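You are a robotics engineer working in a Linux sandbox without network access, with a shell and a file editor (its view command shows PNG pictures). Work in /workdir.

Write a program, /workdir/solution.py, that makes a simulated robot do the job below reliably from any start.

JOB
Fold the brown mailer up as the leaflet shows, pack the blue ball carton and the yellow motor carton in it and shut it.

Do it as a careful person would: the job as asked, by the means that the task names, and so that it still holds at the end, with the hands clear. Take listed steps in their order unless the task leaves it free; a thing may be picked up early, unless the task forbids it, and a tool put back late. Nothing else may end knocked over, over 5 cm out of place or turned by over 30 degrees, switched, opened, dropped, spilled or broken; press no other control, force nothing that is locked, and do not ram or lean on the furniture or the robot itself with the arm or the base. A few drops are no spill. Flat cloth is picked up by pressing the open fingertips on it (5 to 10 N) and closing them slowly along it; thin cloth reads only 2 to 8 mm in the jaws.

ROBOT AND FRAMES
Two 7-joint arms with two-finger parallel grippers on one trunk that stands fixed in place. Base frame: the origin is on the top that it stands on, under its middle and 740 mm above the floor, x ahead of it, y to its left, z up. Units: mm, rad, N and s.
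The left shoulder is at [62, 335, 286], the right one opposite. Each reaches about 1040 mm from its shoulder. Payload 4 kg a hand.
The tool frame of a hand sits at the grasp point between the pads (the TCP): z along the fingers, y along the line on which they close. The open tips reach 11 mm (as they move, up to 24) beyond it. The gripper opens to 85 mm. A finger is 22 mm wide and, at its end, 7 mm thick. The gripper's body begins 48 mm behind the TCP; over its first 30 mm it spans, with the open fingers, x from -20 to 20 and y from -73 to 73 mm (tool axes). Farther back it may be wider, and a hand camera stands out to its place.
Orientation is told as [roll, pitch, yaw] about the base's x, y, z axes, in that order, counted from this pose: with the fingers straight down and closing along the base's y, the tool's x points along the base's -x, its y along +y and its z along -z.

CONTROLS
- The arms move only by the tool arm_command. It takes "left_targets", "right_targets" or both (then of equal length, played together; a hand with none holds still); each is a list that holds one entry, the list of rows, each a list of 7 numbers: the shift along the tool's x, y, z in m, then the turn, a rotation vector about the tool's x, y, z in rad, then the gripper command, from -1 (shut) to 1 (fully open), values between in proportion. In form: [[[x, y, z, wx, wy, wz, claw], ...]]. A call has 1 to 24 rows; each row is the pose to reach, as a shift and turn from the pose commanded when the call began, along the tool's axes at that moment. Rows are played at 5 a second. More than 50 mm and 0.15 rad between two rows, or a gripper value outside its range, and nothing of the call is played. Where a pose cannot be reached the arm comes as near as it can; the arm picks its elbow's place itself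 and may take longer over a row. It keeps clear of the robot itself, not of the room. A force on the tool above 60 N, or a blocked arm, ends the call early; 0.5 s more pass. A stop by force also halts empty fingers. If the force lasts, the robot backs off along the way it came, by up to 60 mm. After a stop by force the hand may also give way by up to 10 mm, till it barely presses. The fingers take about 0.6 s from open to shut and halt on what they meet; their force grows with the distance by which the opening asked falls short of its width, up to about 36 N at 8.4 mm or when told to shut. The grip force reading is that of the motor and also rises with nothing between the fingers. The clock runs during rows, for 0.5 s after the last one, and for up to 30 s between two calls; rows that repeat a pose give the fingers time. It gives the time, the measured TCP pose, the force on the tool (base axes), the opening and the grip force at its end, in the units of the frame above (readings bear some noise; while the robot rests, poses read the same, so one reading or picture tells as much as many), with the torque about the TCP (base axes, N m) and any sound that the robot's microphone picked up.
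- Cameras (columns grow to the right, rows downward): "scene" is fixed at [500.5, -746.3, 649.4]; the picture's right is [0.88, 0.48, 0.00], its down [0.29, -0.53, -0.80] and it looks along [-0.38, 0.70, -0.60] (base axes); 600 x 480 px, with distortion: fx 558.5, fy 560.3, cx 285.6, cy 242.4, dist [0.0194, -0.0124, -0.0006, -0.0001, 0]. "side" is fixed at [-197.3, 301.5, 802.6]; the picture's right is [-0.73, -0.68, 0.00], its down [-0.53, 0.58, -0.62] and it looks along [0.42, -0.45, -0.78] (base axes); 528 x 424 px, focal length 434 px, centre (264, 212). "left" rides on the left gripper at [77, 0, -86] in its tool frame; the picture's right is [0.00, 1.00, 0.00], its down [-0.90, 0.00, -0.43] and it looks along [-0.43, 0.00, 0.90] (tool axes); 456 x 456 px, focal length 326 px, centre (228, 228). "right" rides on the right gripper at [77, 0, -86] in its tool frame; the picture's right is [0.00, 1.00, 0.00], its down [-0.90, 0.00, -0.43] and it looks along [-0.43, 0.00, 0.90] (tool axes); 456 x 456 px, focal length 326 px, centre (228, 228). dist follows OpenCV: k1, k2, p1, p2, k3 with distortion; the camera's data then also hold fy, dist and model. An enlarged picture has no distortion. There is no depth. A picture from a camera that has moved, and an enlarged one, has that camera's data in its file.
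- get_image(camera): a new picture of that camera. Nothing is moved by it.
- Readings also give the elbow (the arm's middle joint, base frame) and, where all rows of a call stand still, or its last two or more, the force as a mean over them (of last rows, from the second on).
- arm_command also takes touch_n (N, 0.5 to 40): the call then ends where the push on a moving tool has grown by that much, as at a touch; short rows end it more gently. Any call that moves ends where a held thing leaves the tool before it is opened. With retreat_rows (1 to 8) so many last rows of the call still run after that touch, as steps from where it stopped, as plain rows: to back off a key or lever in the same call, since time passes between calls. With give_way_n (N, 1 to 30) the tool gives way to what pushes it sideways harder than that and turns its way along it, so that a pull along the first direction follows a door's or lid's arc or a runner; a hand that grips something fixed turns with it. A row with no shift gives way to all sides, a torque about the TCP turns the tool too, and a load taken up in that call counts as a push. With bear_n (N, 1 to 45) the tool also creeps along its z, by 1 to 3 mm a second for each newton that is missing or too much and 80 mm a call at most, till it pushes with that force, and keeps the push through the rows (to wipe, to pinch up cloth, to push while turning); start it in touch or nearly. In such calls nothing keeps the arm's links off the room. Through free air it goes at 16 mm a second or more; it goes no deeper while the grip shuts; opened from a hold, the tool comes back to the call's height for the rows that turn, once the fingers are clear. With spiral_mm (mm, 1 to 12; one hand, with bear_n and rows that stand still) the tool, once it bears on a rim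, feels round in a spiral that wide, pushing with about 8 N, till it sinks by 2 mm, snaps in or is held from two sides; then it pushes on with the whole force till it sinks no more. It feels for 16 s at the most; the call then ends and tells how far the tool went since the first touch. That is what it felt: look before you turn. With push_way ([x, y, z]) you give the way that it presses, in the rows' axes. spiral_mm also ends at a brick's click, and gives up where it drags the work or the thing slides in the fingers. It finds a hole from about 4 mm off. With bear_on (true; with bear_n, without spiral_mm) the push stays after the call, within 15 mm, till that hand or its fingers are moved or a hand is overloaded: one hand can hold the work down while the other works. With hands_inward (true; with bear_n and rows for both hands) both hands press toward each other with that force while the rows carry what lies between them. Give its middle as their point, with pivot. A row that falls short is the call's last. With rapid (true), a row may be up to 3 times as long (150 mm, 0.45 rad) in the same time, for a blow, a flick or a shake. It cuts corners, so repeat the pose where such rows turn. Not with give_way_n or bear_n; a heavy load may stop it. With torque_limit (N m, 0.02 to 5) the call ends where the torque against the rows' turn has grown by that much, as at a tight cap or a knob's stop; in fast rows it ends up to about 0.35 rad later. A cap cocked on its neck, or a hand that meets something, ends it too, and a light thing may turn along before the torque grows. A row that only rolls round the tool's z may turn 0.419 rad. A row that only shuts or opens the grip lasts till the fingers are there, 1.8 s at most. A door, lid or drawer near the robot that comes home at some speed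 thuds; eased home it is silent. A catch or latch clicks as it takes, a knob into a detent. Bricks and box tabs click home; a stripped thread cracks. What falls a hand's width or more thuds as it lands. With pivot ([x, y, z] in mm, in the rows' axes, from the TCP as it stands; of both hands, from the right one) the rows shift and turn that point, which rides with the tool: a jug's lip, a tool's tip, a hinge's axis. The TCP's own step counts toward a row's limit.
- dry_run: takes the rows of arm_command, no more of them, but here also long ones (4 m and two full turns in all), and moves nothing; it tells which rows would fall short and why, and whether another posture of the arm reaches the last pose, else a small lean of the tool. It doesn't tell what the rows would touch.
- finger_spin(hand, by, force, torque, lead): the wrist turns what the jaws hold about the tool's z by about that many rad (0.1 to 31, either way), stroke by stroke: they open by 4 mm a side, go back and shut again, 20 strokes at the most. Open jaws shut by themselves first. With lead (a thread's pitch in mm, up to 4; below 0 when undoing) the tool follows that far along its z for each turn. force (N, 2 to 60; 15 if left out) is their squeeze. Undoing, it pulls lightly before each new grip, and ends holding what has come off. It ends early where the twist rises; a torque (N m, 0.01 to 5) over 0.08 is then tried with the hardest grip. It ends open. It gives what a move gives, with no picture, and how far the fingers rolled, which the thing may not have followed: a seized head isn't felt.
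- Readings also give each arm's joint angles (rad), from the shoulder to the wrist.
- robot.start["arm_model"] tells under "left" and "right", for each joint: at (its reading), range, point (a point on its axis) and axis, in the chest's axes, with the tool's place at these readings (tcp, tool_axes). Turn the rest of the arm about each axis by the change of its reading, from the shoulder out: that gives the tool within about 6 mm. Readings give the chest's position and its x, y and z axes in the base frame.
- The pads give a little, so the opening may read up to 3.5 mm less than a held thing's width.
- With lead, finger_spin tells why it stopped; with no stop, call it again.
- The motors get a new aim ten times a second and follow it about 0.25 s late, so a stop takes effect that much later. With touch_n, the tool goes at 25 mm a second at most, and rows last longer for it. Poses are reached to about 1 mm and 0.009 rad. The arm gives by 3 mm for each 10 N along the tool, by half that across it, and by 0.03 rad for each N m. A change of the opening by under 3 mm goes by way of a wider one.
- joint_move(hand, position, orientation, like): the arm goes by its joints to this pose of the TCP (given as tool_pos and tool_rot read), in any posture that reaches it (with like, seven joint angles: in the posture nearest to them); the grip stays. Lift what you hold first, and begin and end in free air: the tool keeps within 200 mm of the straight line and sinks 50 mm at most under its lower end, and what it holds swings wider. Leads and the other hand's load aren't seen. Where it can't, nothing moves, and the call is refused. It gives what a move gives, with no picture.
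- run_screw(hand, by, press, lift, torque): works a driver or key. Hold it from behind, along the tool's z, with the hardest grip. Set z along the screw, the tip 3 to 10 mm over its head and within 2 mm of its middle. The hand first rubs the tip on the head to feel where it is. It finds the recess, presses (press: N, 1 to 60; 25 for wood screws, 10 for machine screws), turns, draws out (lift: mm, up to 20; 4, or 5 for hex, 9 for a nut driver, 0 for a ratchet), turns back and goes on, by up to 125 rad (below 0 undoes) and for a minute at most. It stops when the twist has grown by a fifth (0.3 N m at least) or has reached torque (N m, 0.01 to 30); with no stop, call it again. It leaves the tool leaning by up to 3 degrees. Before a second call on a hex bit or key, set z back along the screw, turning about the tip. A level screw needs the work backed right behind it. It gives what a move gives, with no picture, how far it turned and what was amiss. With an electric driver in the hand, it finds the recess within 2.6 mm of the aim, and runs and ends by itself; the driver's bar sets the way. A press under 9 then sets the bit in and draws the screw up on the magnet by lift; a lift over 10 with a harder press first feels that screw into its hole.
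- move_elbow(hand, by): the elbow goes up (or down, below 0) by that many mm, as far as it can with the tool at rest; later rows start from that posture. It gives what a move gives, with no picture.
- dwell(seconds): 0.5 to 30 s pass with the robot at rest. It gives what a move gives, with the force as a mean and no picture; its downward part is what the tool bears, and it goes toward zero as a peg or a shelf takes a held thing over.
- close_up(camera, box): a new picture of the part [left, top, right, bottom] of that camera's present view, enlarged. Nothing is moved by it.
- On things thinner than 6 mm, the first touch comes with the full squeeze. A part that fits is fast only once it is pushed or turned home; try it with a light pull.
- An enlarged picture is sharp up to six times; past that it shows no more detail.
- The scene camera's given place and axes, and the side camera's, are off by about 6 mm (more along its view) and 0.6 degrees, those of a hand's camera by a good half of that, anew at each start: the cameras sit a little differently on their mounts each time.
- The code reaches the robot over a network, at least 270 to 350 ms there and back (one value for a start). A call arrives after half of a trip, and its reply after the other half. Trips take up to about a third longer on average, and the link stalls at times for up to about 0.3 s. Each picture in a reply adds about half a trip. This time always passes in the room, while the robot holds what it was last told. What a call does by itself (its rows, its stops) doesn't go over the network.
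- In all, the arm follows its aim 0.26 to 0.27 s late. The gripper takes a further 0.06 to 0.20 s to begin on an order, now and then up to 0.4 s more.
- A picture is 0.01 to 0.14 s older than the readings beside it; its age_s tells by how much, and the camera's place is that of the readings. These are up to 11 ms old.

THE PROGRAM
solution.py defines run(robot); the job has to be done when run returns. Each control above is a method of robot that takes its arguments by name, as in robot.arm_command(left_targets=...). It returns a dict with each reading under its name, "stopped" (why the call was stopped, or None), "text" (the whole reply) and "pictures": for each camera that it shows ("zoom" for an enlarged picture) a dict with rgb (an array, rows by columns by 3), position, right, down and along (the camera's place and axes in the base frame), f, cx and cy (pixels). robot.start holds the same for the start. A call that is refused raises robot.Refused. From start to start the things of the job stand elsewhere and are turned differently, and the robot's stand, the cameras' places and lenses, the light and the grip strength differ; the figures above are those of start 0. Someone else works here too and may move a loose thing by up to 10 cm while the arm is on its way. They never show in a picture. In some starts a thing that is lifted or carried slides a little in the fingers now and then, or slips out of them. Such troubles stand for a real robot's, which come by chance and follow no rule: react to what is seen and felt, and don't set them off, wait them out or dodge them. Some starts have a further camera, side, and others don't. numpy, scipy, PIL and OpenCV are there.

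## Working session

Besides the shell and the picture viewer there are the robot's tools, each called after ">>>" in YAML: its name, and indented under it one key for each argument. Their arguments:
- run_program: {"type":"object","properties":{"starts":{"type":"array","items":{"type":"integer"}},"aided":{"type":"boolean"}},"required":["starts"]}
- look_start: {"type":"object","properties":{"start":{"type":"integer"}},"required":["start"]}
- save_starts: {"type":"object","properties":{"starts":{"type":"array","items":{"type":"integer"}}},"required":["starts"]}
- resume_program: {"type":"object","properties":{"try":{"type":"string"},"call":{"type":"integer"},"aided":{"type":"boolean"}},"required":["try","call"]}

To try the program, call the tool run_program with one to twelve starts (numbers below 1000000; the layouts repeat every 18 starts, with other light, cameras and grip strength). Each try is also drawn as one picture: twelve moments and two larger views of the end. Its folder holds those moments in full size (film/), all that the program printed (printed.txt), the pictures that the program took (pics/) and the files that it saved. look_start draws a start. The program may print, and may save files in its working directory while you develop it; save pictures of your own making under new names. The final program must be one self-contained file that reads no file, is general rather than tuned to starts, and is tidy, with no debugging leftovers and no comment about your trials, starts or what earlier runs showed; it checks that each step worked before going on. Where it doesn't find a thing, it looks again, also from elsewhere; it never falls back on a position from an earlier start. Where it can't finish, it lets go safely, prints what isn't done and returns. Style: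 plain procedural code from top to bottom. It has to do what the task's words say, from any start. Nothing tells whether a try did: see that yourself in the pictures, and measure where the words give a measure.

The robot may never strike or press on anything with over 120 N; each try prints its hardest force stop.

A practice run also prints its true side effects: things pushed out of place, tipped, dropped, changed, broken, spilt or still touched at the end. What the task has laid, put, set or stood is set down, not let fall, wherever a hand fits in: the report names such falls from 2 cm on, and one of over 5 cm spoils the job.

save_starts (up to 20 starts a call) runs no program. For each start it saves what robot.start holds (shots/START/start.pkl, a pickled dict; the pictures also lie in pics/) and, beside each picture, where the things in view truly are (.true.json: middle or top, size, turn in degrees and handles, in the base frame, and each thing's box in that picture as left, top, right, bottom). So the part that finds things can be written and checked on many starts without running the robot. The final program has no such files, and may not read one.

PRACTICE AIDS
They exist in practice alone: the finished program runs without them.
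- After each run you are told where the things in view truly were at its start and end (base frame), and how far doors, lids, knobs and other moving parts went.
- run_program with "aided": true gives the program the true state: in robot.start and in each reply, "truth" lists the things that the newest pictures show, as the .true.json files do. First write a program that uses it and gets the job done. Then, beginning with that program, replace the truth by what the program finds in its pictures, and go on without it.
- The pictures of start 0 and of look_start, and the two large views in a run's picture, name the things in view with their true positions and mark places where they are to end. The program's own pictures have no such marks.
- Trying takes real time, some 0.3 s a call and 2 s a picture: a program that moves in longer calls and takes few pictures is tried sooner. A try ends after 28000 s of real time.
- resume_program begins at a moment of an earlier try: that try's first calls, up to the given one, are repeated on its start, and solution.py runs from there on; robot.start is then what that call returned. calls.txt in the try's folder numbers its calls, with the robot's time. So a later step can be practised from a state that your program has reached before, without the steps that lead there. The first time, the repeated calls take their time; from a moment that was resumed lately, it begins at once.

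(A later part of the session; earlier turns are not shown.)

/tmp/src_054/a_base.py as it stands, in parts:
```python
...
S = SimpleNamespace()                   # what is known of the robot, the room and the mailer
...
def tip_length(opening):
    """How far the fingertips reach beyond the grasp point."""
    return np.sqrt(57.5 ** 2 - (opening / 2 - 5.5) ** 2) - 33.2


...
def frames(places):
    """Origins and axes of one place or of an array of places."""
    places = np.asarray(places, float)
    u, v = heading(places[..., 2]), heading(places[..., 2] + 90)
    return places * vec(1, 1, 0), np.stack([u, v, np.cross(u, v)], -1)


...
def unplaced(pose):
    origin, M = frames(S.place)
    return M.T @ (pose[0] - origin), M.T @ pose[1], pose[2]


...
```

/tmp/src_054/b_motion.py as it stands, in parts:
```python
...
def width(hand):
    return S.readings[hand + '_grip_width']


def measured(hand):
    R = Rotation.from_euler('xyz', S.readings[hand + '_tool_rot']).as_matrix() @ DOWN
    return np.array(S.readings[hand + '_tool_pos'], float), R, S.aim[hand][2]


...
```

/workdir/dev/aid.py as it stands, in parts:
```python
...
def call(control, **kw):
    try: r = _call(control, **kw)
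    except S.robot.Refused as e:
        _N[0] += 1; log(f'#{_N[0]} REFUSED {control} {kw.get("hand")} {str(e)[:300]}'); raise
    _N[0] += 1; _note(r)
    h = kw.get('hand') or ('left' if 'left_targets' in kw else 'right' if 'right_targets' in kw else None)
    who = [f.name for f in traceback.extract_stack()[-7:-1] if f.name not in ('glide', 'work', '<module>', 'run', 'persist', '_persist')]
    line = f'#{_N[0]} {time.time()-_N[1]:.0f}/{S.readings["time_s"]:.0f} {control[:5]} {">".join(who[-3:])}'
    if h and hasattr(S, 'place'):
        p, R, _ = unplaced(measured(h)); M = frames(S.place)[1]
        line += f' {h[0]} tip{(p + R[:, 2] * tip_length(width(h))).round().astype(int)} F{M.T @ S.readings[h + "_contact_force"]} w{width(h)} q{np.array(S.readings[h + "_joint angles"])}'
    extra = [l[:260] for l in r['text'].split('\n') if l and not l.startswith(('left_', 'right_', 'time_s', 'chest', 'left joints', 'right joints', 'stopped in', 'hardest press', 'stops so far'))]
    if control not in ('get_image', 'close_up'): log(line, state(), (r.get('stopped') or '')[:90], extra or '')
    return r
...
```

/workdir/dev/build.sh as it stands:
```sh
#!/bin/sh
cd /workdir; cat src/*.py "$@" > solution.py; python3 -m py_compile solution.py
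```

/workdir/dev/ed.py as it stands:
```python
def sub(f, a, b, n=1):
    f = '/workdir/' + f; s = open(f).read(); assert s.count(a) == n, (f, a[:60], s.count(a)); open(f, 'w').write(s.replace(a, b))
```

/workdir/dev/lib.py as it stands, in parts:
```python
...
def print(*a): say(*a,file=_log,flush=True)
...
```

View /workdir/runs/054_start1037/film.png

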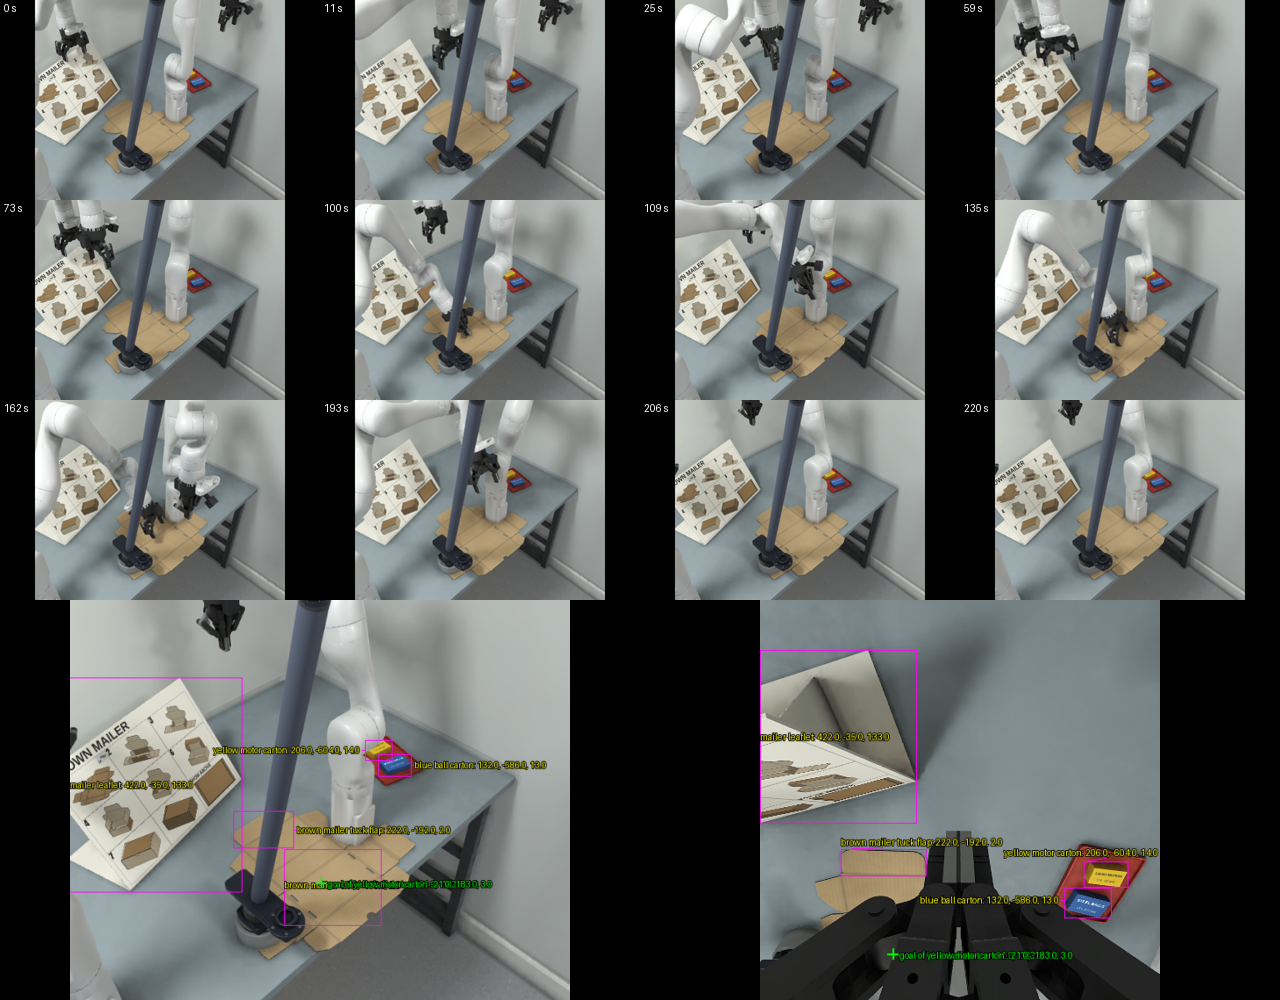

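View /workdir/runs/054_start1033/film.png

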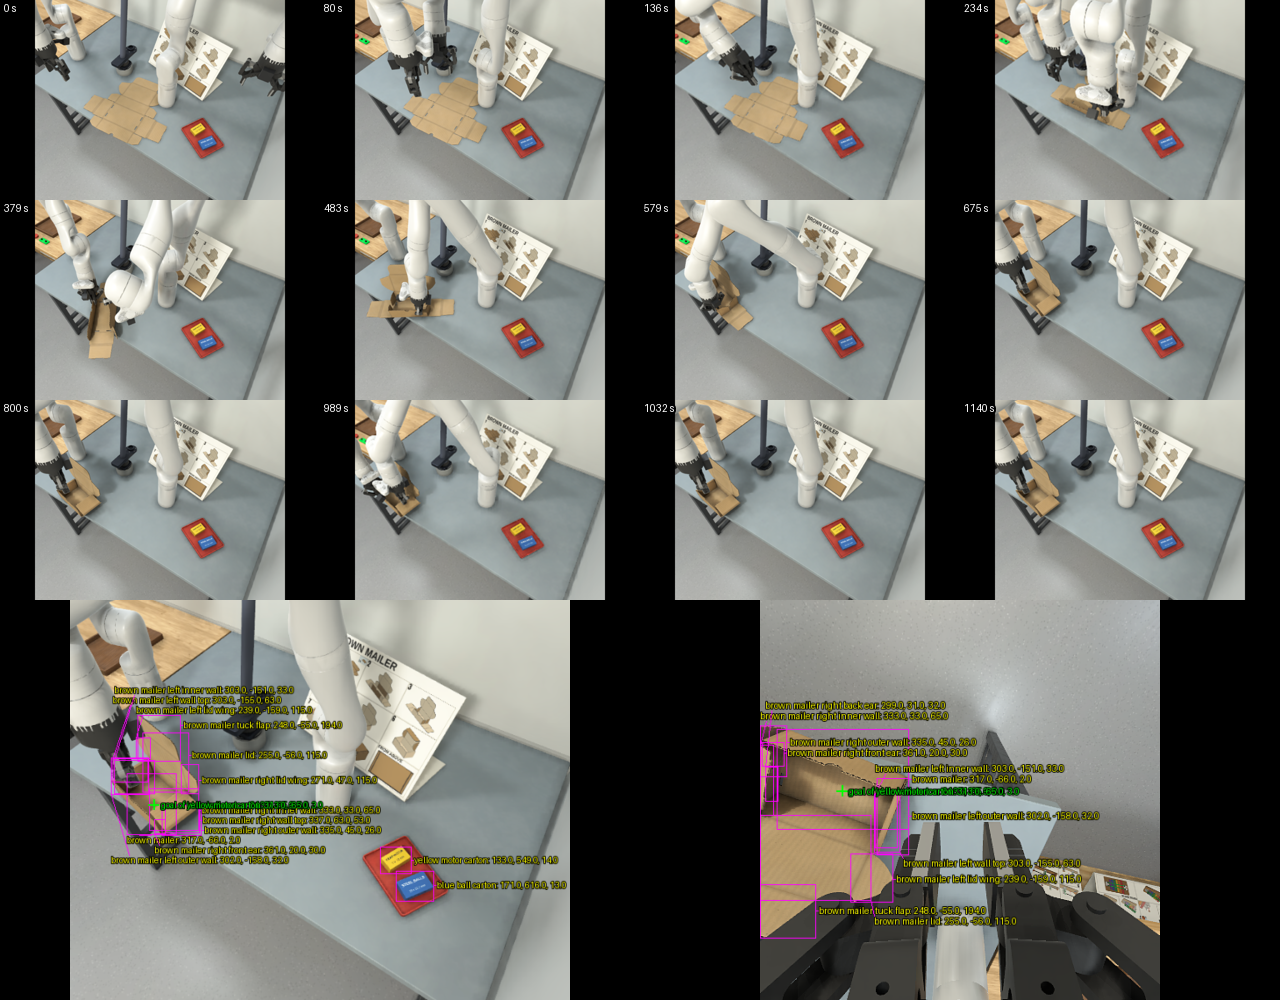

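```bash
cd /workdir; cat > /tmp/cs.py <<'E'
import sys,itertools
L=[l.split() for l in open(f'/workdir/runs/{sys.argv[1]}/calls.txt')]
out=[]
for k,g in itertools.groupby(L,lambda l:l[3]):
    g=list(g); c={'get_image':'I','arm_command':'a','joint_move':'J','dwell':'W','move_elbow':'E'}.get(k,k)
    out.append((f'[{g[0][0]}@{float(g[0][1]):.0f}]' if c in 'JW' else '')+c+(str(len(g)) if len(g)>1 else ''))
print(' '.join(out))
E
for s in 1033 1036 1034; do echo == $s; python3 /tmp/cs.py 054_start$s | cut -c1-1800; done; cat dev/res.py | cut -c1-200; cat dev/only_survey.py
```

```text
== 1033
I4 [5@5]J a I a I a I a I a I a I3 [20@39]J2 a I a I a I a I a I a I3 [36@80]J I4 a4 [45@98]J a7 [53@118]J2 I4 [59@136]J I4 a5 I4 [73@156]J3 I4 a4 [84@177]J a6 [91@206]W a5 I4 [101@229]J2 I4 a6 I3 a3 [119@257]J I4 a4 [128@273]J a7 [136@297]W a4 I4 [145@314]J a9 [155@342]W a4 I4 [164@365]J I4 a5 I3 [177@382]J a3 [181@395]W a3 [185@406]W a2 I3 a E a E a I3 a3 [202@436]J2 I4 a3 [211@453]J a3 [215@466]W a3 [219@477]W a2 I3 a2 E I3 [231@499]J a6 [238@517]J a5 I3 a15 I3 [265@573]J a2 E I3 a3 [275@588]J2 I4 a3 [284@604]J a5 I4 a25 [319@671]J2 I4 [325@683]J I4 a3 [333@694]J a5 I4 a27 [370@788]J2 I4 [376@800]J I4 a3 [384@812]J a5 I4 a26 [420@904]J2 I4 [426@915]J I4 a3 [434@927]J a5 I4 a26 [470@1019]J2 I4 [476@1031]J I4 a3 [484@1043]J a5 I4 a27 [521@1136]J2
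== 1036
I4 a [6@6]J a I a I a I a I a I a I3 [21@41]J2 a I a I a I a I a I a I3 [37@89]J2 I4 a4 [47@107]J a8 [56@129]J2 I4 [62@147]J I4 a5 I4 [76@169]J I4 a5 I4 [90@187]J I4 a5 I4 [104@208]J2 I4 a4 [114@228]J a6 [121@255]W a5 I4 [131@278]J2 I4 a6 I3 a3 [149@308]J I4 a4 [158@323]J a7 [166@348]W a4 I4 [175@362]J a11 [187@395]W a4 I4 [196@414]J I4 a5 I3 [209@432]J a3 [213@445]W a3 [217@456]W a2 I3 [223@468]J a E a E a I3 a3 [235@489]J2 I4 a3 [244@511]J a3 [248@524]W a3 [252@535]W a2 I3 a2 E a I3 a3 [268@564]J2 I4 a3 [277@580]J a6 [284@598]J a5 I3 a13 I3 [309@655]J a E a E I3 a3 [320@674]J2 I4 a3 [329@693]J a5 I4 a13 I4 a3 I2 [361@754]J I [363@762]J a I a4 [370@777]J a5 E a I4 a4 I6 a [393@811]J3 a I [398@828]J a I a8 E a E I4 a4 I4 a [425@876]J2 I4 a4 I4 a3 [442@909]J2 I4 a3 [451@928]J a4 [456@945]W a5 I4 [466@963]J2 I4 a5 I3 a3 [483@992]J I4 a3 [491@1007]J a4 [496@1023]W a5 I4 [506@1041]J I4 a5 I3 a3 [522@1064]J I4 a3 [530@1074]J a4 [535@1092]W a3 [539@1101]J a15 [555@1133]W a5 I4 [565@1148]J2
== 1034
I4 a [6@20]J a I a I a I a I a I a I3 [21@44]J2 a I a I a I a I a I a I3 [37@84]J2 I4 a4 [47@112]J a6 [54@140]W a5 I4 [64@165]J2 I3 a6 E I2 a3 [81@197]J2 I4 a4 [91@217]J a7 [99@243]W a4 I4 [108@260]J a10 [119@291]W a4 I4 [128@315]J I4 a5 I3 [141@333]J a3 [145@346]W a3 [149@358]W a2 I3 a E a E a E I3 a3 [167@390]J2 I4 a3 [176@407]J a3 [180@420]W a3 [184@432]W a2 I3 a2 E a E I3 a3 [201@466]J3 I4 a3 [211@486]J a6 [218@503]J a5 I3 a13 I3 [243@564]J a4 I3 a3 [254@589]J I4 a3 [262@603]J a5 I4 a13 I4 a3 I3 [295@662]J2 I [298@673]J2 a I a4 [306@691]J a4 I3 a4 I5 a [324@721]J I [326@725]J2 I5 [333@742]J I [335@749]J I3 a4 I3 a3 [349@778]J a I a4 [356@793]J2 a5 I3 a4 I3 a [374@826]J2 I4 a3 [383@848]J a4 [388@864]W a5 I4 [398@887]J2 I4 a5 I4 a3 [416@921]J I4 a3 [424@938]J a4 [429@954]W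 a5 I4 [439@979]J I4 a6 I4 a3 [457@1005]J I4 a3 [465@1016]J a4 [470@1035]W a3 [474@1045]J a17 [492@1079]W a5 I4 [502@1095]J2
"""res.py RUNDIR CALL JOBINDEX : writes dev/resume.py, an overlay that restores the state saved at that call."""
import sys, base64
run, n, k = sys.argv[1], int(sys.argv[2]), int(sys.argv[3])
import pickle; model = pickle.load(open('/workdir/shots/0/start.pkl', 'rb'))['arm_model']
blob = base64.b64encode(open(f'/workdir/runs/{run}/state{n:03}.pkl', 'rb').read()).decode()
open('/workdir/dev/resume.py', 'w').write(f'''
import base64
def begin(robot):
    _note(robot.start); vars(S).update(pickle.loads(base64.b64decode({blob!r}))); S.robot, S.readings = robot, dict(robot.start); _N[0] = {n}; S.model = {model!r}
JOB = JOB[{k}:]
''')
JOB = JOB[:1]
```

```bash
cd /workdir; grep -l "passed its limit" runs/*/log.txt | tail -12; for f in $(grep -l "passed its limit" runs/0[3-5]*/log.txt | tail -4); do echo "== $f"; grep -B7 -m1 "passed its limit" $f | cut -c1-330; done
```

```text
runs/009_start1/log.txt
runs/025_start8/log.txt
runs/041_start36/log.txt
runs/046_start1020/log.txt
== runs/041_start36/log.txt
#38 171/96 joint enter>approach>swing_to l tip[  0  21 290] F[-0.6  1.2  0.2] w85.1 q[ 1.5  0.4 -0.   1.5  0.4  1.1  1.9]  @229,-193,63  
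  look002 ['sc', 'si', 'le'] 237/252 doubt 0.6 0.1s [-0.9 -0.3 -0.1] {}
#42 182/100 arm_c raise_front>enter>approach l tip[ 0 20 16] F[ 0.3 -0.1  0.4] w80.5 q[1.6 0.8 0.2 1.8 0.7 0.4 1.5]  @229,-193,63  
#43 186/103 arm_c raise_front>bear_down>touch_card l tip[ 0 20  8] F[ 0.2 -0.4  0.5] w80.5 q[1.6 0.8 0.2 1.8 0.7 0.3 1.4]  @229,-193,63 stopped in row 8 (left hand): the force on the tool changed by as much as was asked; the c 
#44 191/105 arm_c raise_front>bear_down>press l tip[-1 20  7] F[ 4.1  4.  34.5] w83.5 q[1.6 0.8 0.2 1.8 0.7 0.4 1.4]  @229,-193,63  
#45 203/109 joint enter>approach>swing_to r tip[  30 -135  289] F[-0.5 -0.1  0.8] w85.2 q[ 0.4  0.   0.1  1.8 -0.   1.3 -0.8]  @229,-193,63  
#46 211/112 arm_c raise_front>enter>approach r tip[  30 -135    7] F[ 0.2  1.  -0.6] w0.1 q[ 0.3  0.6 -0.   2.3 -0.   0.3 -0.8]  @229,-193,63  
#47 224/115 arm_c raise_front r tip[  32 -125    6] F[ 0.9 -0.4  0.5] w0.1 q[ 0.4  0.6  0.   2.3 -0.   0.2 -0.8]  @224,-192,64 stopped in row 15 (left hand): the force on the tool passed its limit at 60 N (the reading ['stops so far: 1, the hardest at 60 N']
== runs/046_start1020/log.txt
#41 67/91 joint enter>approach>swing_to l tip[ -6  36 290] F[ 0.  -0.6  1.3] w85.6 q[ 1.5  0.4 -0.   1.5  0.4  1.  -1. ]  @223,-202,99  
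  look002 ['sc', 'si', 'le'] 423/432 doubt 0.4 0.1s [-1.3  0.6 -0.4] {}
#45 71/96 arm_c raise_front>enter>approach l tip[-7 34 18] F[ 0.3 -0.8  0. ] w80.4 q[ 1.7  0.8  0.2  1.8  0.6  0.3 -1.4]  @223,-202,99  
#46 74/98 arm_c raise_front>bear_down>touch_card l tip[-8 35  8] F[-0.4  0.8  0.5] w80.4 q[ 1.7  0.8  0.3  1.8  0.6  0.2 -1.4]  @223,-202,98 stopped in row 8 (left hand): the force on the tool changed by as much as was asked; the c 
#47 78/100 arm_c raise_front>bear_down>press l tip[-9 36  7] F[ 7.   1.5 30.9] w83.7 q[ 1.7  0.8  0.3  1.8  0.6  0.2 -1.4]  @223,-202,98  
#48 84/103 joint enter>approach>swing_to r tip[  30 -134  289] F[-0.6  0.3 -0.2] w85.3 q[ 0.5  0.1 -0.   1.8  0.   1.3 -0.4]  @223,-202,98  
#49 88/105 arm_c raise_front>enter>approach r tip[  31 -131   11] F[-0.1  0.  -0.2] w0.0 q[ 0.5  0.6 -0.   2.2  0.   0.4 -0.4]  @223,-202,98  
#50 94/109 arm_c raise_front r tip[  31 -126    1] F[ 0.1 -0.6 -0.3] w0.0 q[ 0.6  0.6  0.   2.3  0.   0.3 -0.4]  @219,-204,99 stopped in row 13 (left hand): the force on the tool passed its limit at 60 N (the reading 
```

```bash
cd /workdir; python3 - <<'E'
import sys; sys.path.insert(0,'dev')
from ed import sub
sub('dev/aid.py','''    extra = [l[:260]''','''    o = getattr(S, 'holder', None)
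    if o and o != h and not getattr(S, 'grip', None):
        p, R, _ = unplaced(measured(o)); M = frames(S.place)[1]
        line += f' HOLD {o[0]} {(p + R[:, 2] * tip_length(width(o)))} F{M.T @ S.readings[o + "_contact_force"]} w{width(o)} q{np.array(S.readings[o + "_joint angles"]).round(2).tolist()}'
    extra = [l[:260]''')
E
echo 'JOB = JOB[:2]' > dev/two.py; sh dev/build.sh dev/aid.py dev/two.py
```

```text
(no output)
```

>>> run_program:
  starts: [1033,1036,1037]
  aided: true

```text
start 1033: the program ran to its end; ended at 153 s after 63 calls; force stops 0; side effects: none; picture: runs/055_start1033/film.png
truly, at the start (base frame, mm): brown mailer middle [265.0, 201.0, 2.0], turned 96.0 degrees; blue ball carton middle [171.0, 616.0, 13.0], turned 146.0 degrees; brown mailer inside top [261.0, 200.0, 3.0], turned 96.0 degrees; yellow motor carton middle [133.0, 549.0, 14.0], turned 155.0 degrees; brown mailer left front ear middle [360.0, 97.0, 2.0], turned to -0.0 degrees (shut 90.0, open 0.0); brown mailer left inner wall middle [286.0, 11.0, 2.0], turned to -0.0 degrees (shut 90.0, open 0.0); brown mailer left wall top middle [282.0, 44.0, 2.0], turned to -0.0 degrees (shut 90.0, open 0.0); brown mailer left outer wall middle [279.0, 78.0, 2.0], turned to 0.0 degrees (shut 90.0, open 0.0); order tray middle [152.0, 583.0, 5.0], turned 150.0 degrees; brown mailer left back ear middle [195.0, 79.0, 2.0], turned to 0.0 degrees (shut 90.0, open 0.0); brown mailer front wall middle [349.0, 210.0, 2.0], turned to -0.0 degrees (shut 90.0, open 0.0); brown mailer back wall middle [181.0, 192.0, 2.0], turned to -0.0 degrees (shut 90.0, open 0.0); brown mailer left lid wing middle [110.0, 79.0, 2.0], turned to 0.0 degrees (shut 90.0, open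 0.0); brown mailer right front ear middle [336.0, 323.0, 2.0], turned to -0.0 degrees (shut 90.0, open 0.0); brown mailer lid middle [99.0, 183.0, 2.0], turned to -0.0 degrees (shut 90.0, open 0.0)
truly, at the end (base frame, mm): brown mailer middle [263.0, 200.0, 2.0], turned 96.0 degrees; blue ball carton middle [171.0, 616.0, 13.0], turned 146.0 degrees; brown mailer inside top [259.0, 200.0, 3.0], turned 96.0 degrees; yellow motor carton middle [133.0, 549.0, 14.0], turned 155.0 degrees; brown mailer right front ear middle [309.0, 320.0, 30.0], turned to -0.8 degrees (shut 90.0, open 0.0); brown mailer right inner wall middle [242.0, 390.0, 2.0], turned to -0.0 degrees (shut 90.0, open 0.0); brown mailer right wall top middle [246.0, 357.0, 2.0], turned to -0.1 degrees (shut 90.0, open 0.0); brown mailer right outer wall middle [250.0, 324.0, 2.0], turned to 0.1 degrees (shut 90.0, open 0.0); brown mailer front wall middle [322.0, 207.0, 31.0], turned to 81.2 degrees (shut 90.0, open 0.0); brown mailer left front ear middle [334.0, 94.0, 30.0], turned to -0.8 degrees (shut 90.0, open 0.0); brown mailer left inner wall middle [285.0, 10.0, 2.0], turned to -0.1 degrees (shut 90.0, open 0.0); brown mailer right back ear middle [168.0, 304.0, 2.0], turned to 0.3 degrees (shut 90.0, open 0.0); brown mailer left wall top middle [281.0, 43.0, 2.0], turned to -0.1 degrees (shut 90.0, open 0.0); brown mailer left outer wall middle [277.0, 77.0, 2.0], turned to 0.2 degrees (shut 90.0, open 0.0); order tray middle [152.0, 583.0, 5.0], turned 150.0 degrees; brown mailer back wall middle [179.0, 191.0, 2.0], turned to 0.1 degrees (shut 90.0, open 0.0)
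truly, parts that move: brown mailer left front ear turns from 90 (shut) to 0 (open) degrees: -0 at the start, -12 to -0 on the way, -0.8 at the end; brown mailer left inner wall turns from 90 (shut) to 0 (open) degrees: -0 at the start, -0.1 to -0 on the way, -0.1 at the end; brown mailer left wall top turns from 90 (shut) to 0 (open) degrees: -0 at the start, -0.1 to -0 on the way, -0.1 at the end; brown mailer left outer wall turns from 90 (shut) to 0 (open) degrees: 0 at the start, 0 to 0.8 on the way, 0.2 at the end; brown mailer left back ear turns from 90 (shut) to 0 (open) degrees: 0 at the start, 0 to 0 on the way, 0 at the end; brown mailer front wall turns from 90 (shut) to 0 (open) degrees: -0 at the start, -0 to 140.6 on the way, 81.2 at the end; brown mailer back wall turns from 90 (shut) to 0 (open) degrees: -0 at the start, -0 to 0.2 on the way, 0.1 at the end; brown mailer left lid wing turns from 90 (shut) to 0 (open) degrees: 0 at the start, 0 to 0 on the way, -0 at the end
#35 t70 survey; #61 t141 raise_front; The mailer is folded, packed and shut.

start 1036: the program ran to its end; ended at 161 s after 65 calls; force stops 0; side effects: none; picture: runs/055_start1036/film.png
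truly, at the start (base frame, mm): brown mailer middle [275.0, 163.0, 2.0], turned 73.0 degrees; blue ball carton middle [192.0, 583.0, 13.0], turned 113.0 degrees; brown mailer inside top [271.0, 164.0, 3.0], turned 73.0 degrees; yellow motor carton middle [125.0, 547.0, 14.0], turned 123.0 degrees; brown mailer left front ear middle [320.0, 30.0, 2.0], turned to -0.0 degrees (shut 90.0, open 0.0); brown mailer front wall middle [355.0, 138.0, 2.0], turned to -0.0 degrees (shut 90.0, open 0.0); brown mailer left outer wall middle [238.0, 45.0, 2.0], turned to 0.0 degrees (shut 90.0, open 0.0); brown mailer left wall top middle [228.0, 12.0, 2.0], turned to -0.0 degrees (shut 90.0, open 0.0); brown mailer left inner wall middle [218.0, -19.0, 2.0], turned to -0.0 degrees (shut 90.0, open 0.0); brown mailer right front ear middle [388.0, 247.0, 2.0], turned to -0.0 degrees (shut 90.0, open 0.0); brown mailer left back ear middle [162.0, 79.0, 2.0], turned to 0.0 degrees (shut 90.0, open 0.0); brown mailer back wall middle [194.0, 188.0, 2.0], turned to -0.0 degrees (shut 90.0, open 0.0); brown mailer right outer wall middle [312.0, 281.0, 2.0], turned to 0.0 degrees (shut 90.0, open 0.0); brown mailer right wall top middle [322.0, 314.0, 2.0], turned to -0.0 degrees (shut 90.0, open 0.0); order tray middle [158.0, 565.0, 5.0], turned 118.0 degrees; brown mailer right back ear middle [229.0, 296.0, 2.0], turned to 0.0 degrees (shut 90.0, open 0.0)
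truly, at the end (base frame, mm): brown mailer middle [272.0, 163.0, 2.0], turned 73.0 degrees; blue ball carton middle [192.0, 583.0, 13.0], turned 113.0 degrees; brown mailer inside top [268.0, 164.0, 3.0], turned 73.0 degrees; yellow motor carton middle [125.0, 547.0, 14.0], turned 123.0 degrees; brown mailer left front ear middle [295.0, 37.0, 30.0], turned to -1.0 degrees (shut 90.0, open 0.0); order tray middle [158.0, 565.0, 5.0], turned 118.0 degrees; brown mailer left inner wall middle [216.0, -20.0, 2.0], turned to 0.0 degrees (shut 90.0, open 0.0); brown mailer left wall top middle [226.0, 12.0, 2.0], turned to 0.0 degrees (shut 90.0, open 0.0); brown mailer front wall middle [328.0, 146.0, 31.0], turned to 81.2 degrees (shut 90.0, open 0.0); brown mailer left outer wall middle [236.0, 44.0, 2.0], turned to 0.1 degrees (shut 90.0, open 0.0); brown mailer right inner wall middle [328.0, 346.0, 2.0], turned to -0.1 degrees (shut 90.0, open 0.0)
truly, parts that move: brown mailer left front ear turns from 90 (shut) to 0 (open) degrees: -0 at the start, -11.7 to -0 on the way, -1 at the end; brown mailer front wall turns from 90 (shut) to 0 (open) degrees: -0 at the start, -0 to 140.5 on the way, 81.2 at the end; brown mailer left outer wall turns from 90 (shut) to 0 (open) degrees: 0 at the start, 0 to 0.3 on the way, 0.1 at the end; brown mailer left wall top turns from 90 (shut) to 0 (open) degrees: -0 at the start, -0 to -0 on the way, 0 at the end; brown mailer left inner wall turns from 90 (shut) to 0 (open) degrees: -0 at the start, -0 to -0 on the way, 0 at the end; brown mailer right front ear turns from 90 (shut) to 0 (open) degrees: -0 at the start, -11.7 to -0 on the way, -1 at the end; brown mailer left back ear turns from 90 (shut) to 0 (open) degrees: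 0 at the start, 0 to 0.2 on the way, 0.2 at the end; brown mailer back wall turns from 90 (shut) to 0 (open) degrees: -0 at the start, -0 to 0.2 on the way, 0 at the end
#36 t74 survey; #63 t149 raise_front; The mailer is folded, packed and shut.

start 1037: the program ran to its end; ended at 223 s after 83 calls; force stops 0; side effects: none; picture: runs/055_start1037/film.png
truly, at the start (base frame, mm): brown mailer middle [38.0, -157.0, 2.0], turned -93.0 degrees; blue ball carton middle [132.0, -586.0, 13.0], turned -108.0 degrees; brown mailer inside top [42.0, -157.0, 3.0], turned -93.0 degrees; yellow motor carton middle [206.0, -604.0, 14.0], turned -99.0 degrees; mailer leaflet middle [422.0, -35.0, 133.0], turned -74.0 degrees; brown mailer tuck flap middle [285.0, -170.0, 2.0], turned to -0.0 degrees (shut 90.0, open 0.0); order tray middle [169.0, -595.0, 5.0], turned -103.0 degrees; brown mailer left lid wing middle [211.0, -62.0, 2.0], turned to 0.0 degrees (shut 90.0, open 0.0); brown mailer lid middle [206.0, -166.0, 2.0], turned to -0.0 degrees (shut 90.0, open 0.0); brown mailer right lid wing middle [200.0, -270.0, 2.0], turned to 0.0 degrees (shut 90.0, open 0.0); brown mailer left back ear middle [127.0, -48.0, 2.0], turned to 0.0 degrees (shut 90.0, open 0.0); brown mailer back wall middle [123.0, -162.0, 2.0], turned to -0.0 degrees (shut 90.0, open 0.0)
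truly, at the end (base frame, mm): brown mailer middle [-35.0, -180.0, 2.0], turned -92.0 degrees; blue ball carton middle [132.0, -586.0, 13.0], turned -108.0 degrees; brown mailer inside top [-31.0, -180.0, 3.0], turned -92.0 degrees; yellow motor carton middle [206.0, -604.0, 14.0], turned -99.0 degrees; mailer leaflet middle [422.0, -35.0, 133.0], turned -74.0 degrees
truly, parts that move: brown mailer tuck flap turns from 90 (shut) to 0 (open) degrees: -0 at the start, -0 to -0 on the way, -0 at the end; brown mailer left lid wing turns from 90 (shut) to 0 (open) degrees: 0 at the start, 0 to 0 on the way, 0 at the end; brown mailer lid turns from 90 (shut) to 0 (open) degrees: -0 at the start, -0 to -0 on the way, 0 at the end; brown mailer right lid wing turns from 90 (shut) to 0 (open) degrees: 0 at the start, 0 to 0 on the way, 0 at the end; brown mailer left back ear turns from 90 (shut) to 0 (open) degrees: 0 at the start, 0 to 0 on the way, 0 at the end; brown mailer back wall turns from 90 (shut) to 0 (open) degrees: -0 at the start, -0 to -0 on the way, 0 at the end; brown mailer left outer wall turns from 90 (shut) to 0 (open) degrees: 0 at the start, 0 to 0 on the way, 0 at the end; brown mailer right back ear turns from 90 (shut) to 0 (open) degrees: 0 at the start, 0 to 0 on the way, 0 at the end
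#35 t73 survey; #80 t203 raise_front; The mailer is folded, packed and shut.
```

```bash
cd /workdir; for s in 1033 1036 1037; do echo == $s; grep -e HOLD -e "bear_down" -e choose runs/055_start$s/log.txt | sed -e 's/raise_front>//' | cut -c1-260; done
```

```text
== 1033
  choose 1 1.7s [266.5 200.   96.4] side 0 margin 45 score 35 {'hold': 'right', 'work': 'left'} {'hold': (25, 1), 'work': (30, 0)} {'hold': 0.0, 'work': 0.0}
#42 93/90 arm_c bear_down>touch_card r tip[ 4 26  8] F[-0.6  0.2  0.8] w80.3 q[1.6 0.8 0.2 1.8 0.6 0.3 1.6]  @265,201,96 stopped in row 8 (right hand): the force on the tool changed by as much as was asked; the  
#43 97/92 arm_c bear_down>press r tip[ 5 26  7] F[-7.1  4.9 31.8] w85.5 q[1.6 0.8 0.2 1.8 0.7 0.3 1.6]  @265,201,96  
#45 110/102 joint enter>approach>swing_to l tip[  30 -135  289] F[ 0.5 -0.6  0.4] w85.5 q[ 0.2  0.1 -0.   1.8  0.   1.3 -0.4] HOLD r [ 3.9 25.7  6.6] F[-4.4  1.6 32.3] w87.1 q[1.58, 0.84, 0.23, 1.81, 0.66, 0.28, 1.62]  @265,201,96  
#46 115/105 arm_c enter>approach l tip[  29 -135    9] F[-0.3 -0.2  1.3] w0.0 q[ 0.2  0.6  0.   2.2 -0.   0.4 -0.3] HOLD r [ 3.6 25.2  6.5] F[-4.3  2.  34.8] w85.6 q[1.59, 0.83, 0.24, 1.82, 0.67, 0.26, 1.61]  @265,201,96  
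#47 122/110 arm_c raise_front l tip[  29 -125    1] F[  3.9 -11.1   0.3] w0.0 q[ 0.3  0.6  0.   2.2 -0.   0.3 -0.4] HOLD r [ 4.  25.7  6.4] F[-3.6  1.6 32. ] w87.1 q[1.59, 0.84, 0.24, 1.82, 0.67, 0.27, 1.61]  @265,201,96  
#48 132/115 arm_c raise_front l tip[  29 -103   47] F[  2.6 -10.6   5.7] w0.0 q[ 0.3  0.4  0.   2.3 -0.   0.4 -0.4] HOLD r [ 4.6 25.3  6. ] F[-3.5  3.4 32. ] w86.3 q[1.58, 0.83, 0.23, 1.82, 0.67, 0.26, 1.61] front=49 @263,201,96  
#49 135/117 arm_c raise_front l tip[ 29 -89  57] F[ 1.7 -6.   3.8] w0.0 q[ 0.3  0.4  0.   2.3 -0.   0.4 -0.4] HOLD r [ 4.6 25.3  6. ] F[-2.8  3.7 32.7] w86.3 q[1.58, 0.83, 0.23, 1.82, 0.67, 0.26, 1.61] front=64 @263,201,96  
#50 142/122 arm_c raise_front l tip[  29 -111    9] F[-0.5  0.1  0. ] w0.0 q[ 0.1  0.9 -0.1  1.6 -0.1  1.2 -0.2] HOLD r [ 4.6 25.3  6. ] F[-3.7  2.8 32.1] w86.3 q[1.58, 0.83, 0.23, 1.82, 0.67, 0.26, 1.61] front=30 @263,201,96  
#51 148/126 arm_c raise_front l tip[ 29 -25  29] F[-1.4 -3.2  9.2] w0.0 q[ 0.1  0.8 -0.1  1.9 -0.1  1.  -0.2] HOLD r [ 4.7 25.2  6. ] F[-3.8  3.  32.1] w86.3 q[1.58, 0.83, 0.23, 1.82, 0.67, 0.26, 1.61] front=139 +fe=-7 -fe=-7 @263,201,96  
#52 154/131 dwell wait HOLD r [ 4.7 25.2  6. ] F[-3.4  2.7 32.9] w86.3 q[1.58, 0.83, 0.23, 1.82, 0.67, 0.26, 1.61] front=141 +fe=-12 -fe=-12 @263,201,96  
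#53 159/134 arm_c raise_front l tip[  30 -108   43] F[ 0.3  0.2 -0.1] w0.0 q[ 0.1  0.8 -0.1  1.7 -0.1  1.2 -0.2] HOLD r [ 4.7 25.2  6. ] F[-3.5  3.1 32.6] w86.3 q[1.58, 0.83, 0.23, 1.82, 0.67, 0.26, 1.61] front=81 @263,202,96  
#54 163/136 arm_c rise l tip[  31 -107  282] F[0.1 0.5 0.2] w0.0 q[ 0.1  0.5 -0.1  1.4 -0.1  1.8 -0.3] HOLD r [ 4.7 25.2  6. ] F[-3.6  1.8 32.5] w86.3 q[1.58, 0.83, 0.23, 1.82, 0.67, 0.26, 1.61] front=81 @263,202,96  
== 1036
  choose 1 0.6s [275.9 163.2  72.7] side 0 margin 45 score 35 {'hold': 'right', 'work': 'left'} {'hold': (25, 1), 'work': (30, 0)} {'hold': 0.0, 'work': 0.0}
#44 103/102 arm_c bear_down>touch_card r tip[ 6 27  8] F[-0.4 -0.   0.9] w80.7 q[1.5 0.9 0.1 1.7 0.6 0.6 1.3]  @275,163,73 stopped in row 8 (right hand): the force on the tool changed by as much as was asked; the  
#45 106/105 arm_c bear_down>press r tip[ 7 27  7] F[-5.3  0.1 31.2] w83.4 q[1.5 0.9 0.1 1.7 0.6 0.6 1.3]  @275,163,73  
#47 116/110 joint enter>approach>swing_to l tip[  30 -135  289] F[0.1 0.  0.9] w85.2 q[ 0.5  0.2 -0.   1.6  0.   1.3 -0.2] HOLD r [ 6.4 26.9  6.6] F[-4.2 -1.9 33.1] w83.9 q[1.53, 0.86, 0.13, 1.7, 0.65, 0.56, 1.26]  @275,163,73  
#48 121/113 arm_c enter>approach l tip[  29 -136   10] F[0.1 0.3 0.6] w0.0 q[ 0.5  0.6 -0.   2.   0.   0.5 -0.2] HOLD r [ 6.3 26.9  6.6] F[-4.8 -1.4 33.9] w83.9 q[1.53, 0.86, 0.13, 1.7, 0.65, 0.56, 1.26]  @275,163,73  
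#49 127/116 arm_c raise_front l tip[  29 -125    1] F[ 0.7 -9.8  0.7] w0.0 q[ 0.5  0.6 -0.   2.1  0.   0.4 -0.2] HOLD r [ 6.4 27.1  6.6] F[-3.9 -1.6 33. ] w84.1 q[1.53, 0.86, 0.13, 1.7, 0.65, 0.56, 1.26]  @275,163,73  
#50 136/122 arm_c raise_front l tip[  30 -106   46] F[ 2.2 -9.9  5.1] w0.0 q[ 0.5  0.5 -0.   2.1  0.   0.5 -0.2] HOLD r [ 6.7 25.9  6.4] F[-4.2  0.7 32.8] w84.1 q[1.54, 0.86, 0.13, 1.71, 0.66, 0.55, 1.26] front=46 @272,165,73  
#51 139/124 arm_c raise_front l tip[ 30 -91  56] F[ 1.9 -7.   6.1] w0.0 q[ 0.5  0.5 -0.   2.2  0.   0.5 -0.2] HOLD r [ 6.7 25.9  6.4] F[-4.8  1.1 32.8] w84.1 q[1.54, 0.86, 0.13, 1.71, 0.66, 0.55, 1.26] front=64 @272,165,73  
#52 148/129 arm_c raise_front l tip[  30 -112    9] F[-0.7  0.6  0.6] w0.0 q[ 0.4  1.  -0.   1.4 -0.   1.3 -0.1] HOLD r [ 6.8 26.   6.4] F[-3.5  1.  32.3] w84.1 q[1.54, 0.86, 0.13, 1.71, 0.66, 0.55, 1.26] front=29 @272,165,73  
#53 154/133 arm_c raise_front l tip[ 29 -26  28] F[-0.3 -2.9  8.6] w0.0 q[ 0.4  0.8 -0.   1.8 -0.1  1.2 -0.1] HOLD r [ 6.8 26.   6.4] F[-4.   0.5 32.5] w84.1 q[1.54, 0.86, 0.13, 1.71, 0.66, 0.55, 1.26] front=139 +fe=-7 -fe=-7 @272,165,73  
#54 160/138 dwell wait HOLD r [ 6.8 26.   6.4] F[-3.6  0.7 32.4] w84.1 q[1.54, 0.86, 0.13, 1.71, 0.66, 0.55, 1.26] front=140 +fe=-12 -fe=-12 @272,165,73  
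#55 165/141 arm_c raise_front l tip[  30 -110   44] F[-0.1 -0.   0. ] w0.0 q[ 0.4  0.9 -0.   1.4 -0.   1.4 -0.1] HOLD r [ 6.8 26.   6.4] F[-4.  -0.2 32.8] w84.1 q[1.54, 0.86, 0.13, 1.71, 0.66, 0.55, 1.26] front=81 @272,165,73  
#56 169/144 arm_c rise l tip[  30 -109  281] F[-0.5  0.2 -0.2] w0.0 q[ 0.4  0.6 -0.   1.2 -0.1  1.9 -0.1] HOLD r [ 6.9 26.   6.4] F[-4.   1.1 32.6] w84.1 q[1.54, 0.86, 0.13, 1.71, 0.66, 0.55, 1.26] front=81 @272,165,73  
== 1037
  choose 1 0.6s [  39.3 -156.7  -93.2] side 0 margin -113 score -4197 {'hold': 'left', 'work': 'right'} {'hold': (0, 1), 'work': (-30, 0)} {'hold': 0.0, 'work': 0.0}
  choose 349 1.3s [ -56.7 -180.7  -93.2] side 0 margin 29 score -1 {'hold': 'left', 'work': 'right'} {'hold': (25, 1), 'work': (-30, -30)} {'hold': 0.0, 'work': 0.0}
  choose 1 0.7s [  39.3 -156.7  -93.2] side 0 margin 34 score 34 {'work': 'left'} {'work': (120, 1)} {'work': 0.0}
  choose 1 0.7s [ -35.6 -180.3  -91.2] side 0 margin 15 score 15 {'hold': 'left', 'work': 'right'} {'hold': (25, 1), 'work': (-30, -30)} {'hold': 0.0, 'work': 0.0}
#58 138/136 arm_c bear_down>touch_card l tip[ 5 27  8] F[ 0.2  1.3 -0.1] w80.8 q[ 1.3  0.8 -0.2  1.8 -0.6  0.5 -1.3]  @-37,-181,-91 stopped in row 8 (left hand): the force on the tool changed by as much as was asked; the c 
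#59 141/139 arm_c bear_down>press l tip[ 6 26  7] F[-6.1 -1.3 31.9] w86.5 q[ 1.3  0.8 -0.2  1.8 -0.6  0.5 -1.3]  @-37,-181,-91  
#61 154/148 joint enter>approach>swing_to r tip[195 -56 802] F[-0.2  1.  -0.4] w85.3 q[ 0.2  0.5  2.2  1.5  1.4  1.8 -0.6] HOLD l [ 5.3 26.2  6.4] F[-2.9 -0.5 33.5] w85.9 q[1.32, 0.85, -0.2, 1.8, -0.66, 0.46, -1.27]  @-37,-181,-91  
#63 173/160 joint enter>approach>swing_to r tip[245 215 536] F[ 0.7 -0.7 -0.6] w85.3 q[ 1.  -0.9  1.2  1.5 -0.4  2.   1.3] HOLD l [ 5.2 26.2  6.4] F[-4.3 -1.7 31.8] w85.9 q[1.32, 0.84, -0.2, 1.8, -0.66, 0.46, -1.27]  @-37,-181,-91  
#64 180/164 joint enter>approach>swing_to r tip[ -30 -135  289] F[ 0.4 -0.2 -0.1] w85.3 q[ 2.4 -0.  -0.1  1.9  0.   1.3  0.6] HOLD l [ 5.2 26.1  6.4] F[-3.2 -1.5 33.3] w85.9 q[1.32, 0.84, -0.2, 1.8, -0.66, 0.46, -1.27]  @-37,-181,-91  ['the left forearm leant 
#65 185/167 arm_c enter>approach r tip[ -27 -135    8] F[-0.   0.1  0.6] w0.0 q[ 2.4  0.5 -0.   2.4  0.1  0.3  0.5] HOLD l [ 5.2 26.2  6.4] F[-4.6 -1.6 33.1] w85.9 q[1.32, 0.84, -0.2, 1.8, -0.66, 0.46, -1.27]  @-37,-181,-91  
#66 191/170 arm_c raise_front r tip[ -31 -124   -1] F[  1.9 -12.3   0. ] w0.0 q[ 2.4  0.6 -0.1  2.4  0.1  0.2  0.6] HOLD l [ 4.7 27.4  6.5] F[-4.2  1.  33.1] w86.9 q[1.32, 0.85, -0.2, 1.8, -0.65, 0.46, -1.26]  @-35,-181,-92  
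#67 202/176 arm_c raise_front r tip[ -31 -102   46] F[ 0.6 -9.5  4.7] w0.0 q[ 2.3  0.4 -0.1  2.4  0.1  0.3  0.7] HOLD l [ 4.8 27.1  6.5] F[-4.3  1.3 33.1] w86.9 q[1.32, 0.84, -0.2, 1.8, -0.65, 0.45, -1.26] front=51 @-34,-181,-92  
#68 205/178 arm_c raise_front r tip[-31 -88  55] F[ 0.8 -6.   4.5] w0.0 q[ 2.3  0.4 -0.1  2.4  0.1  0.4  0.7] HOLD l [ 4.8 27.1  6.5] F[-4.   2.2 32.8] w86.9 q[1.32, 0.84, -0.2, 1.8, -0.65, 0.45, -1.26] front=67 @-34,-181,-92  
#69 213/183 arm_c raise_front r tip[ -34 -109    9] F[0.8 0.4 0.5] w0.0 q[ 2.6  0.9  0.2  1.8 -0.   1.1  0.2] HOLD l [ 4.9 27.   6.5] F[-5.1  1.2 33.1] w86.9 q[1.32, 0.84, -0.2, 1.8, -0.65, 0.45, -1.26] front=32 @-34,-181,-92  
#70 221/187 arm_c raise_front r tip[-34 -23  28] F[ 1.8 -6.6  9. ] w0.0 q[2.5 0.8 0.2 2.  0.  1.  0.3] HOLD l [ 4.9 27.1  6.5] F[-4.9  2.  32. ] w86.9 q[1.32, 0.84, -0.2, 1.8, -0.65, 0.45, -1.26] front=140 +fe=-10 -fe=-10 @-34,-181,-92  
#71 228/192 dwell wait HOLD l [ 4.9 27.1  6.5] F[-4.6  1.2 32.3] w86.9 q[1.32, 0.84, -0.2, 1.8, -0.65, 0.45, -1.26] front=142 +fe=-15 -fe=-15 @-34,-181,-92  
#72 233/196 arm_c raise_front r tip[ -35 -107   43] F[-0.2  0.2 -0.2] w0.0 q[ 2.6  0.8  0.2  1.8 -0.   1.2  0.2] HOLD l [ 5.  27.1  6.5] F[-4.6  1.3 33.1] w86.9 q[1.32, 0.84, -0.2, 1.8, -0.65, 0.45, -1.26] front=82 @-34,-181,-92  
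#73 237/198 arm_c rise r tip[ -34 -107  281] F[-0.7 -0.9  0.5] w0.0 q[2.6 0.4 0.2 1.5 0.  1.8 0.2] HOLD l [ 5.  27.1  6.5] F[-4.4  1.2 32.5] w86.9 q[1.32, 0.84, -0.2, 1.8, -0.65, 0.45, -1.26] front=82 @-34,-181,-92  
```

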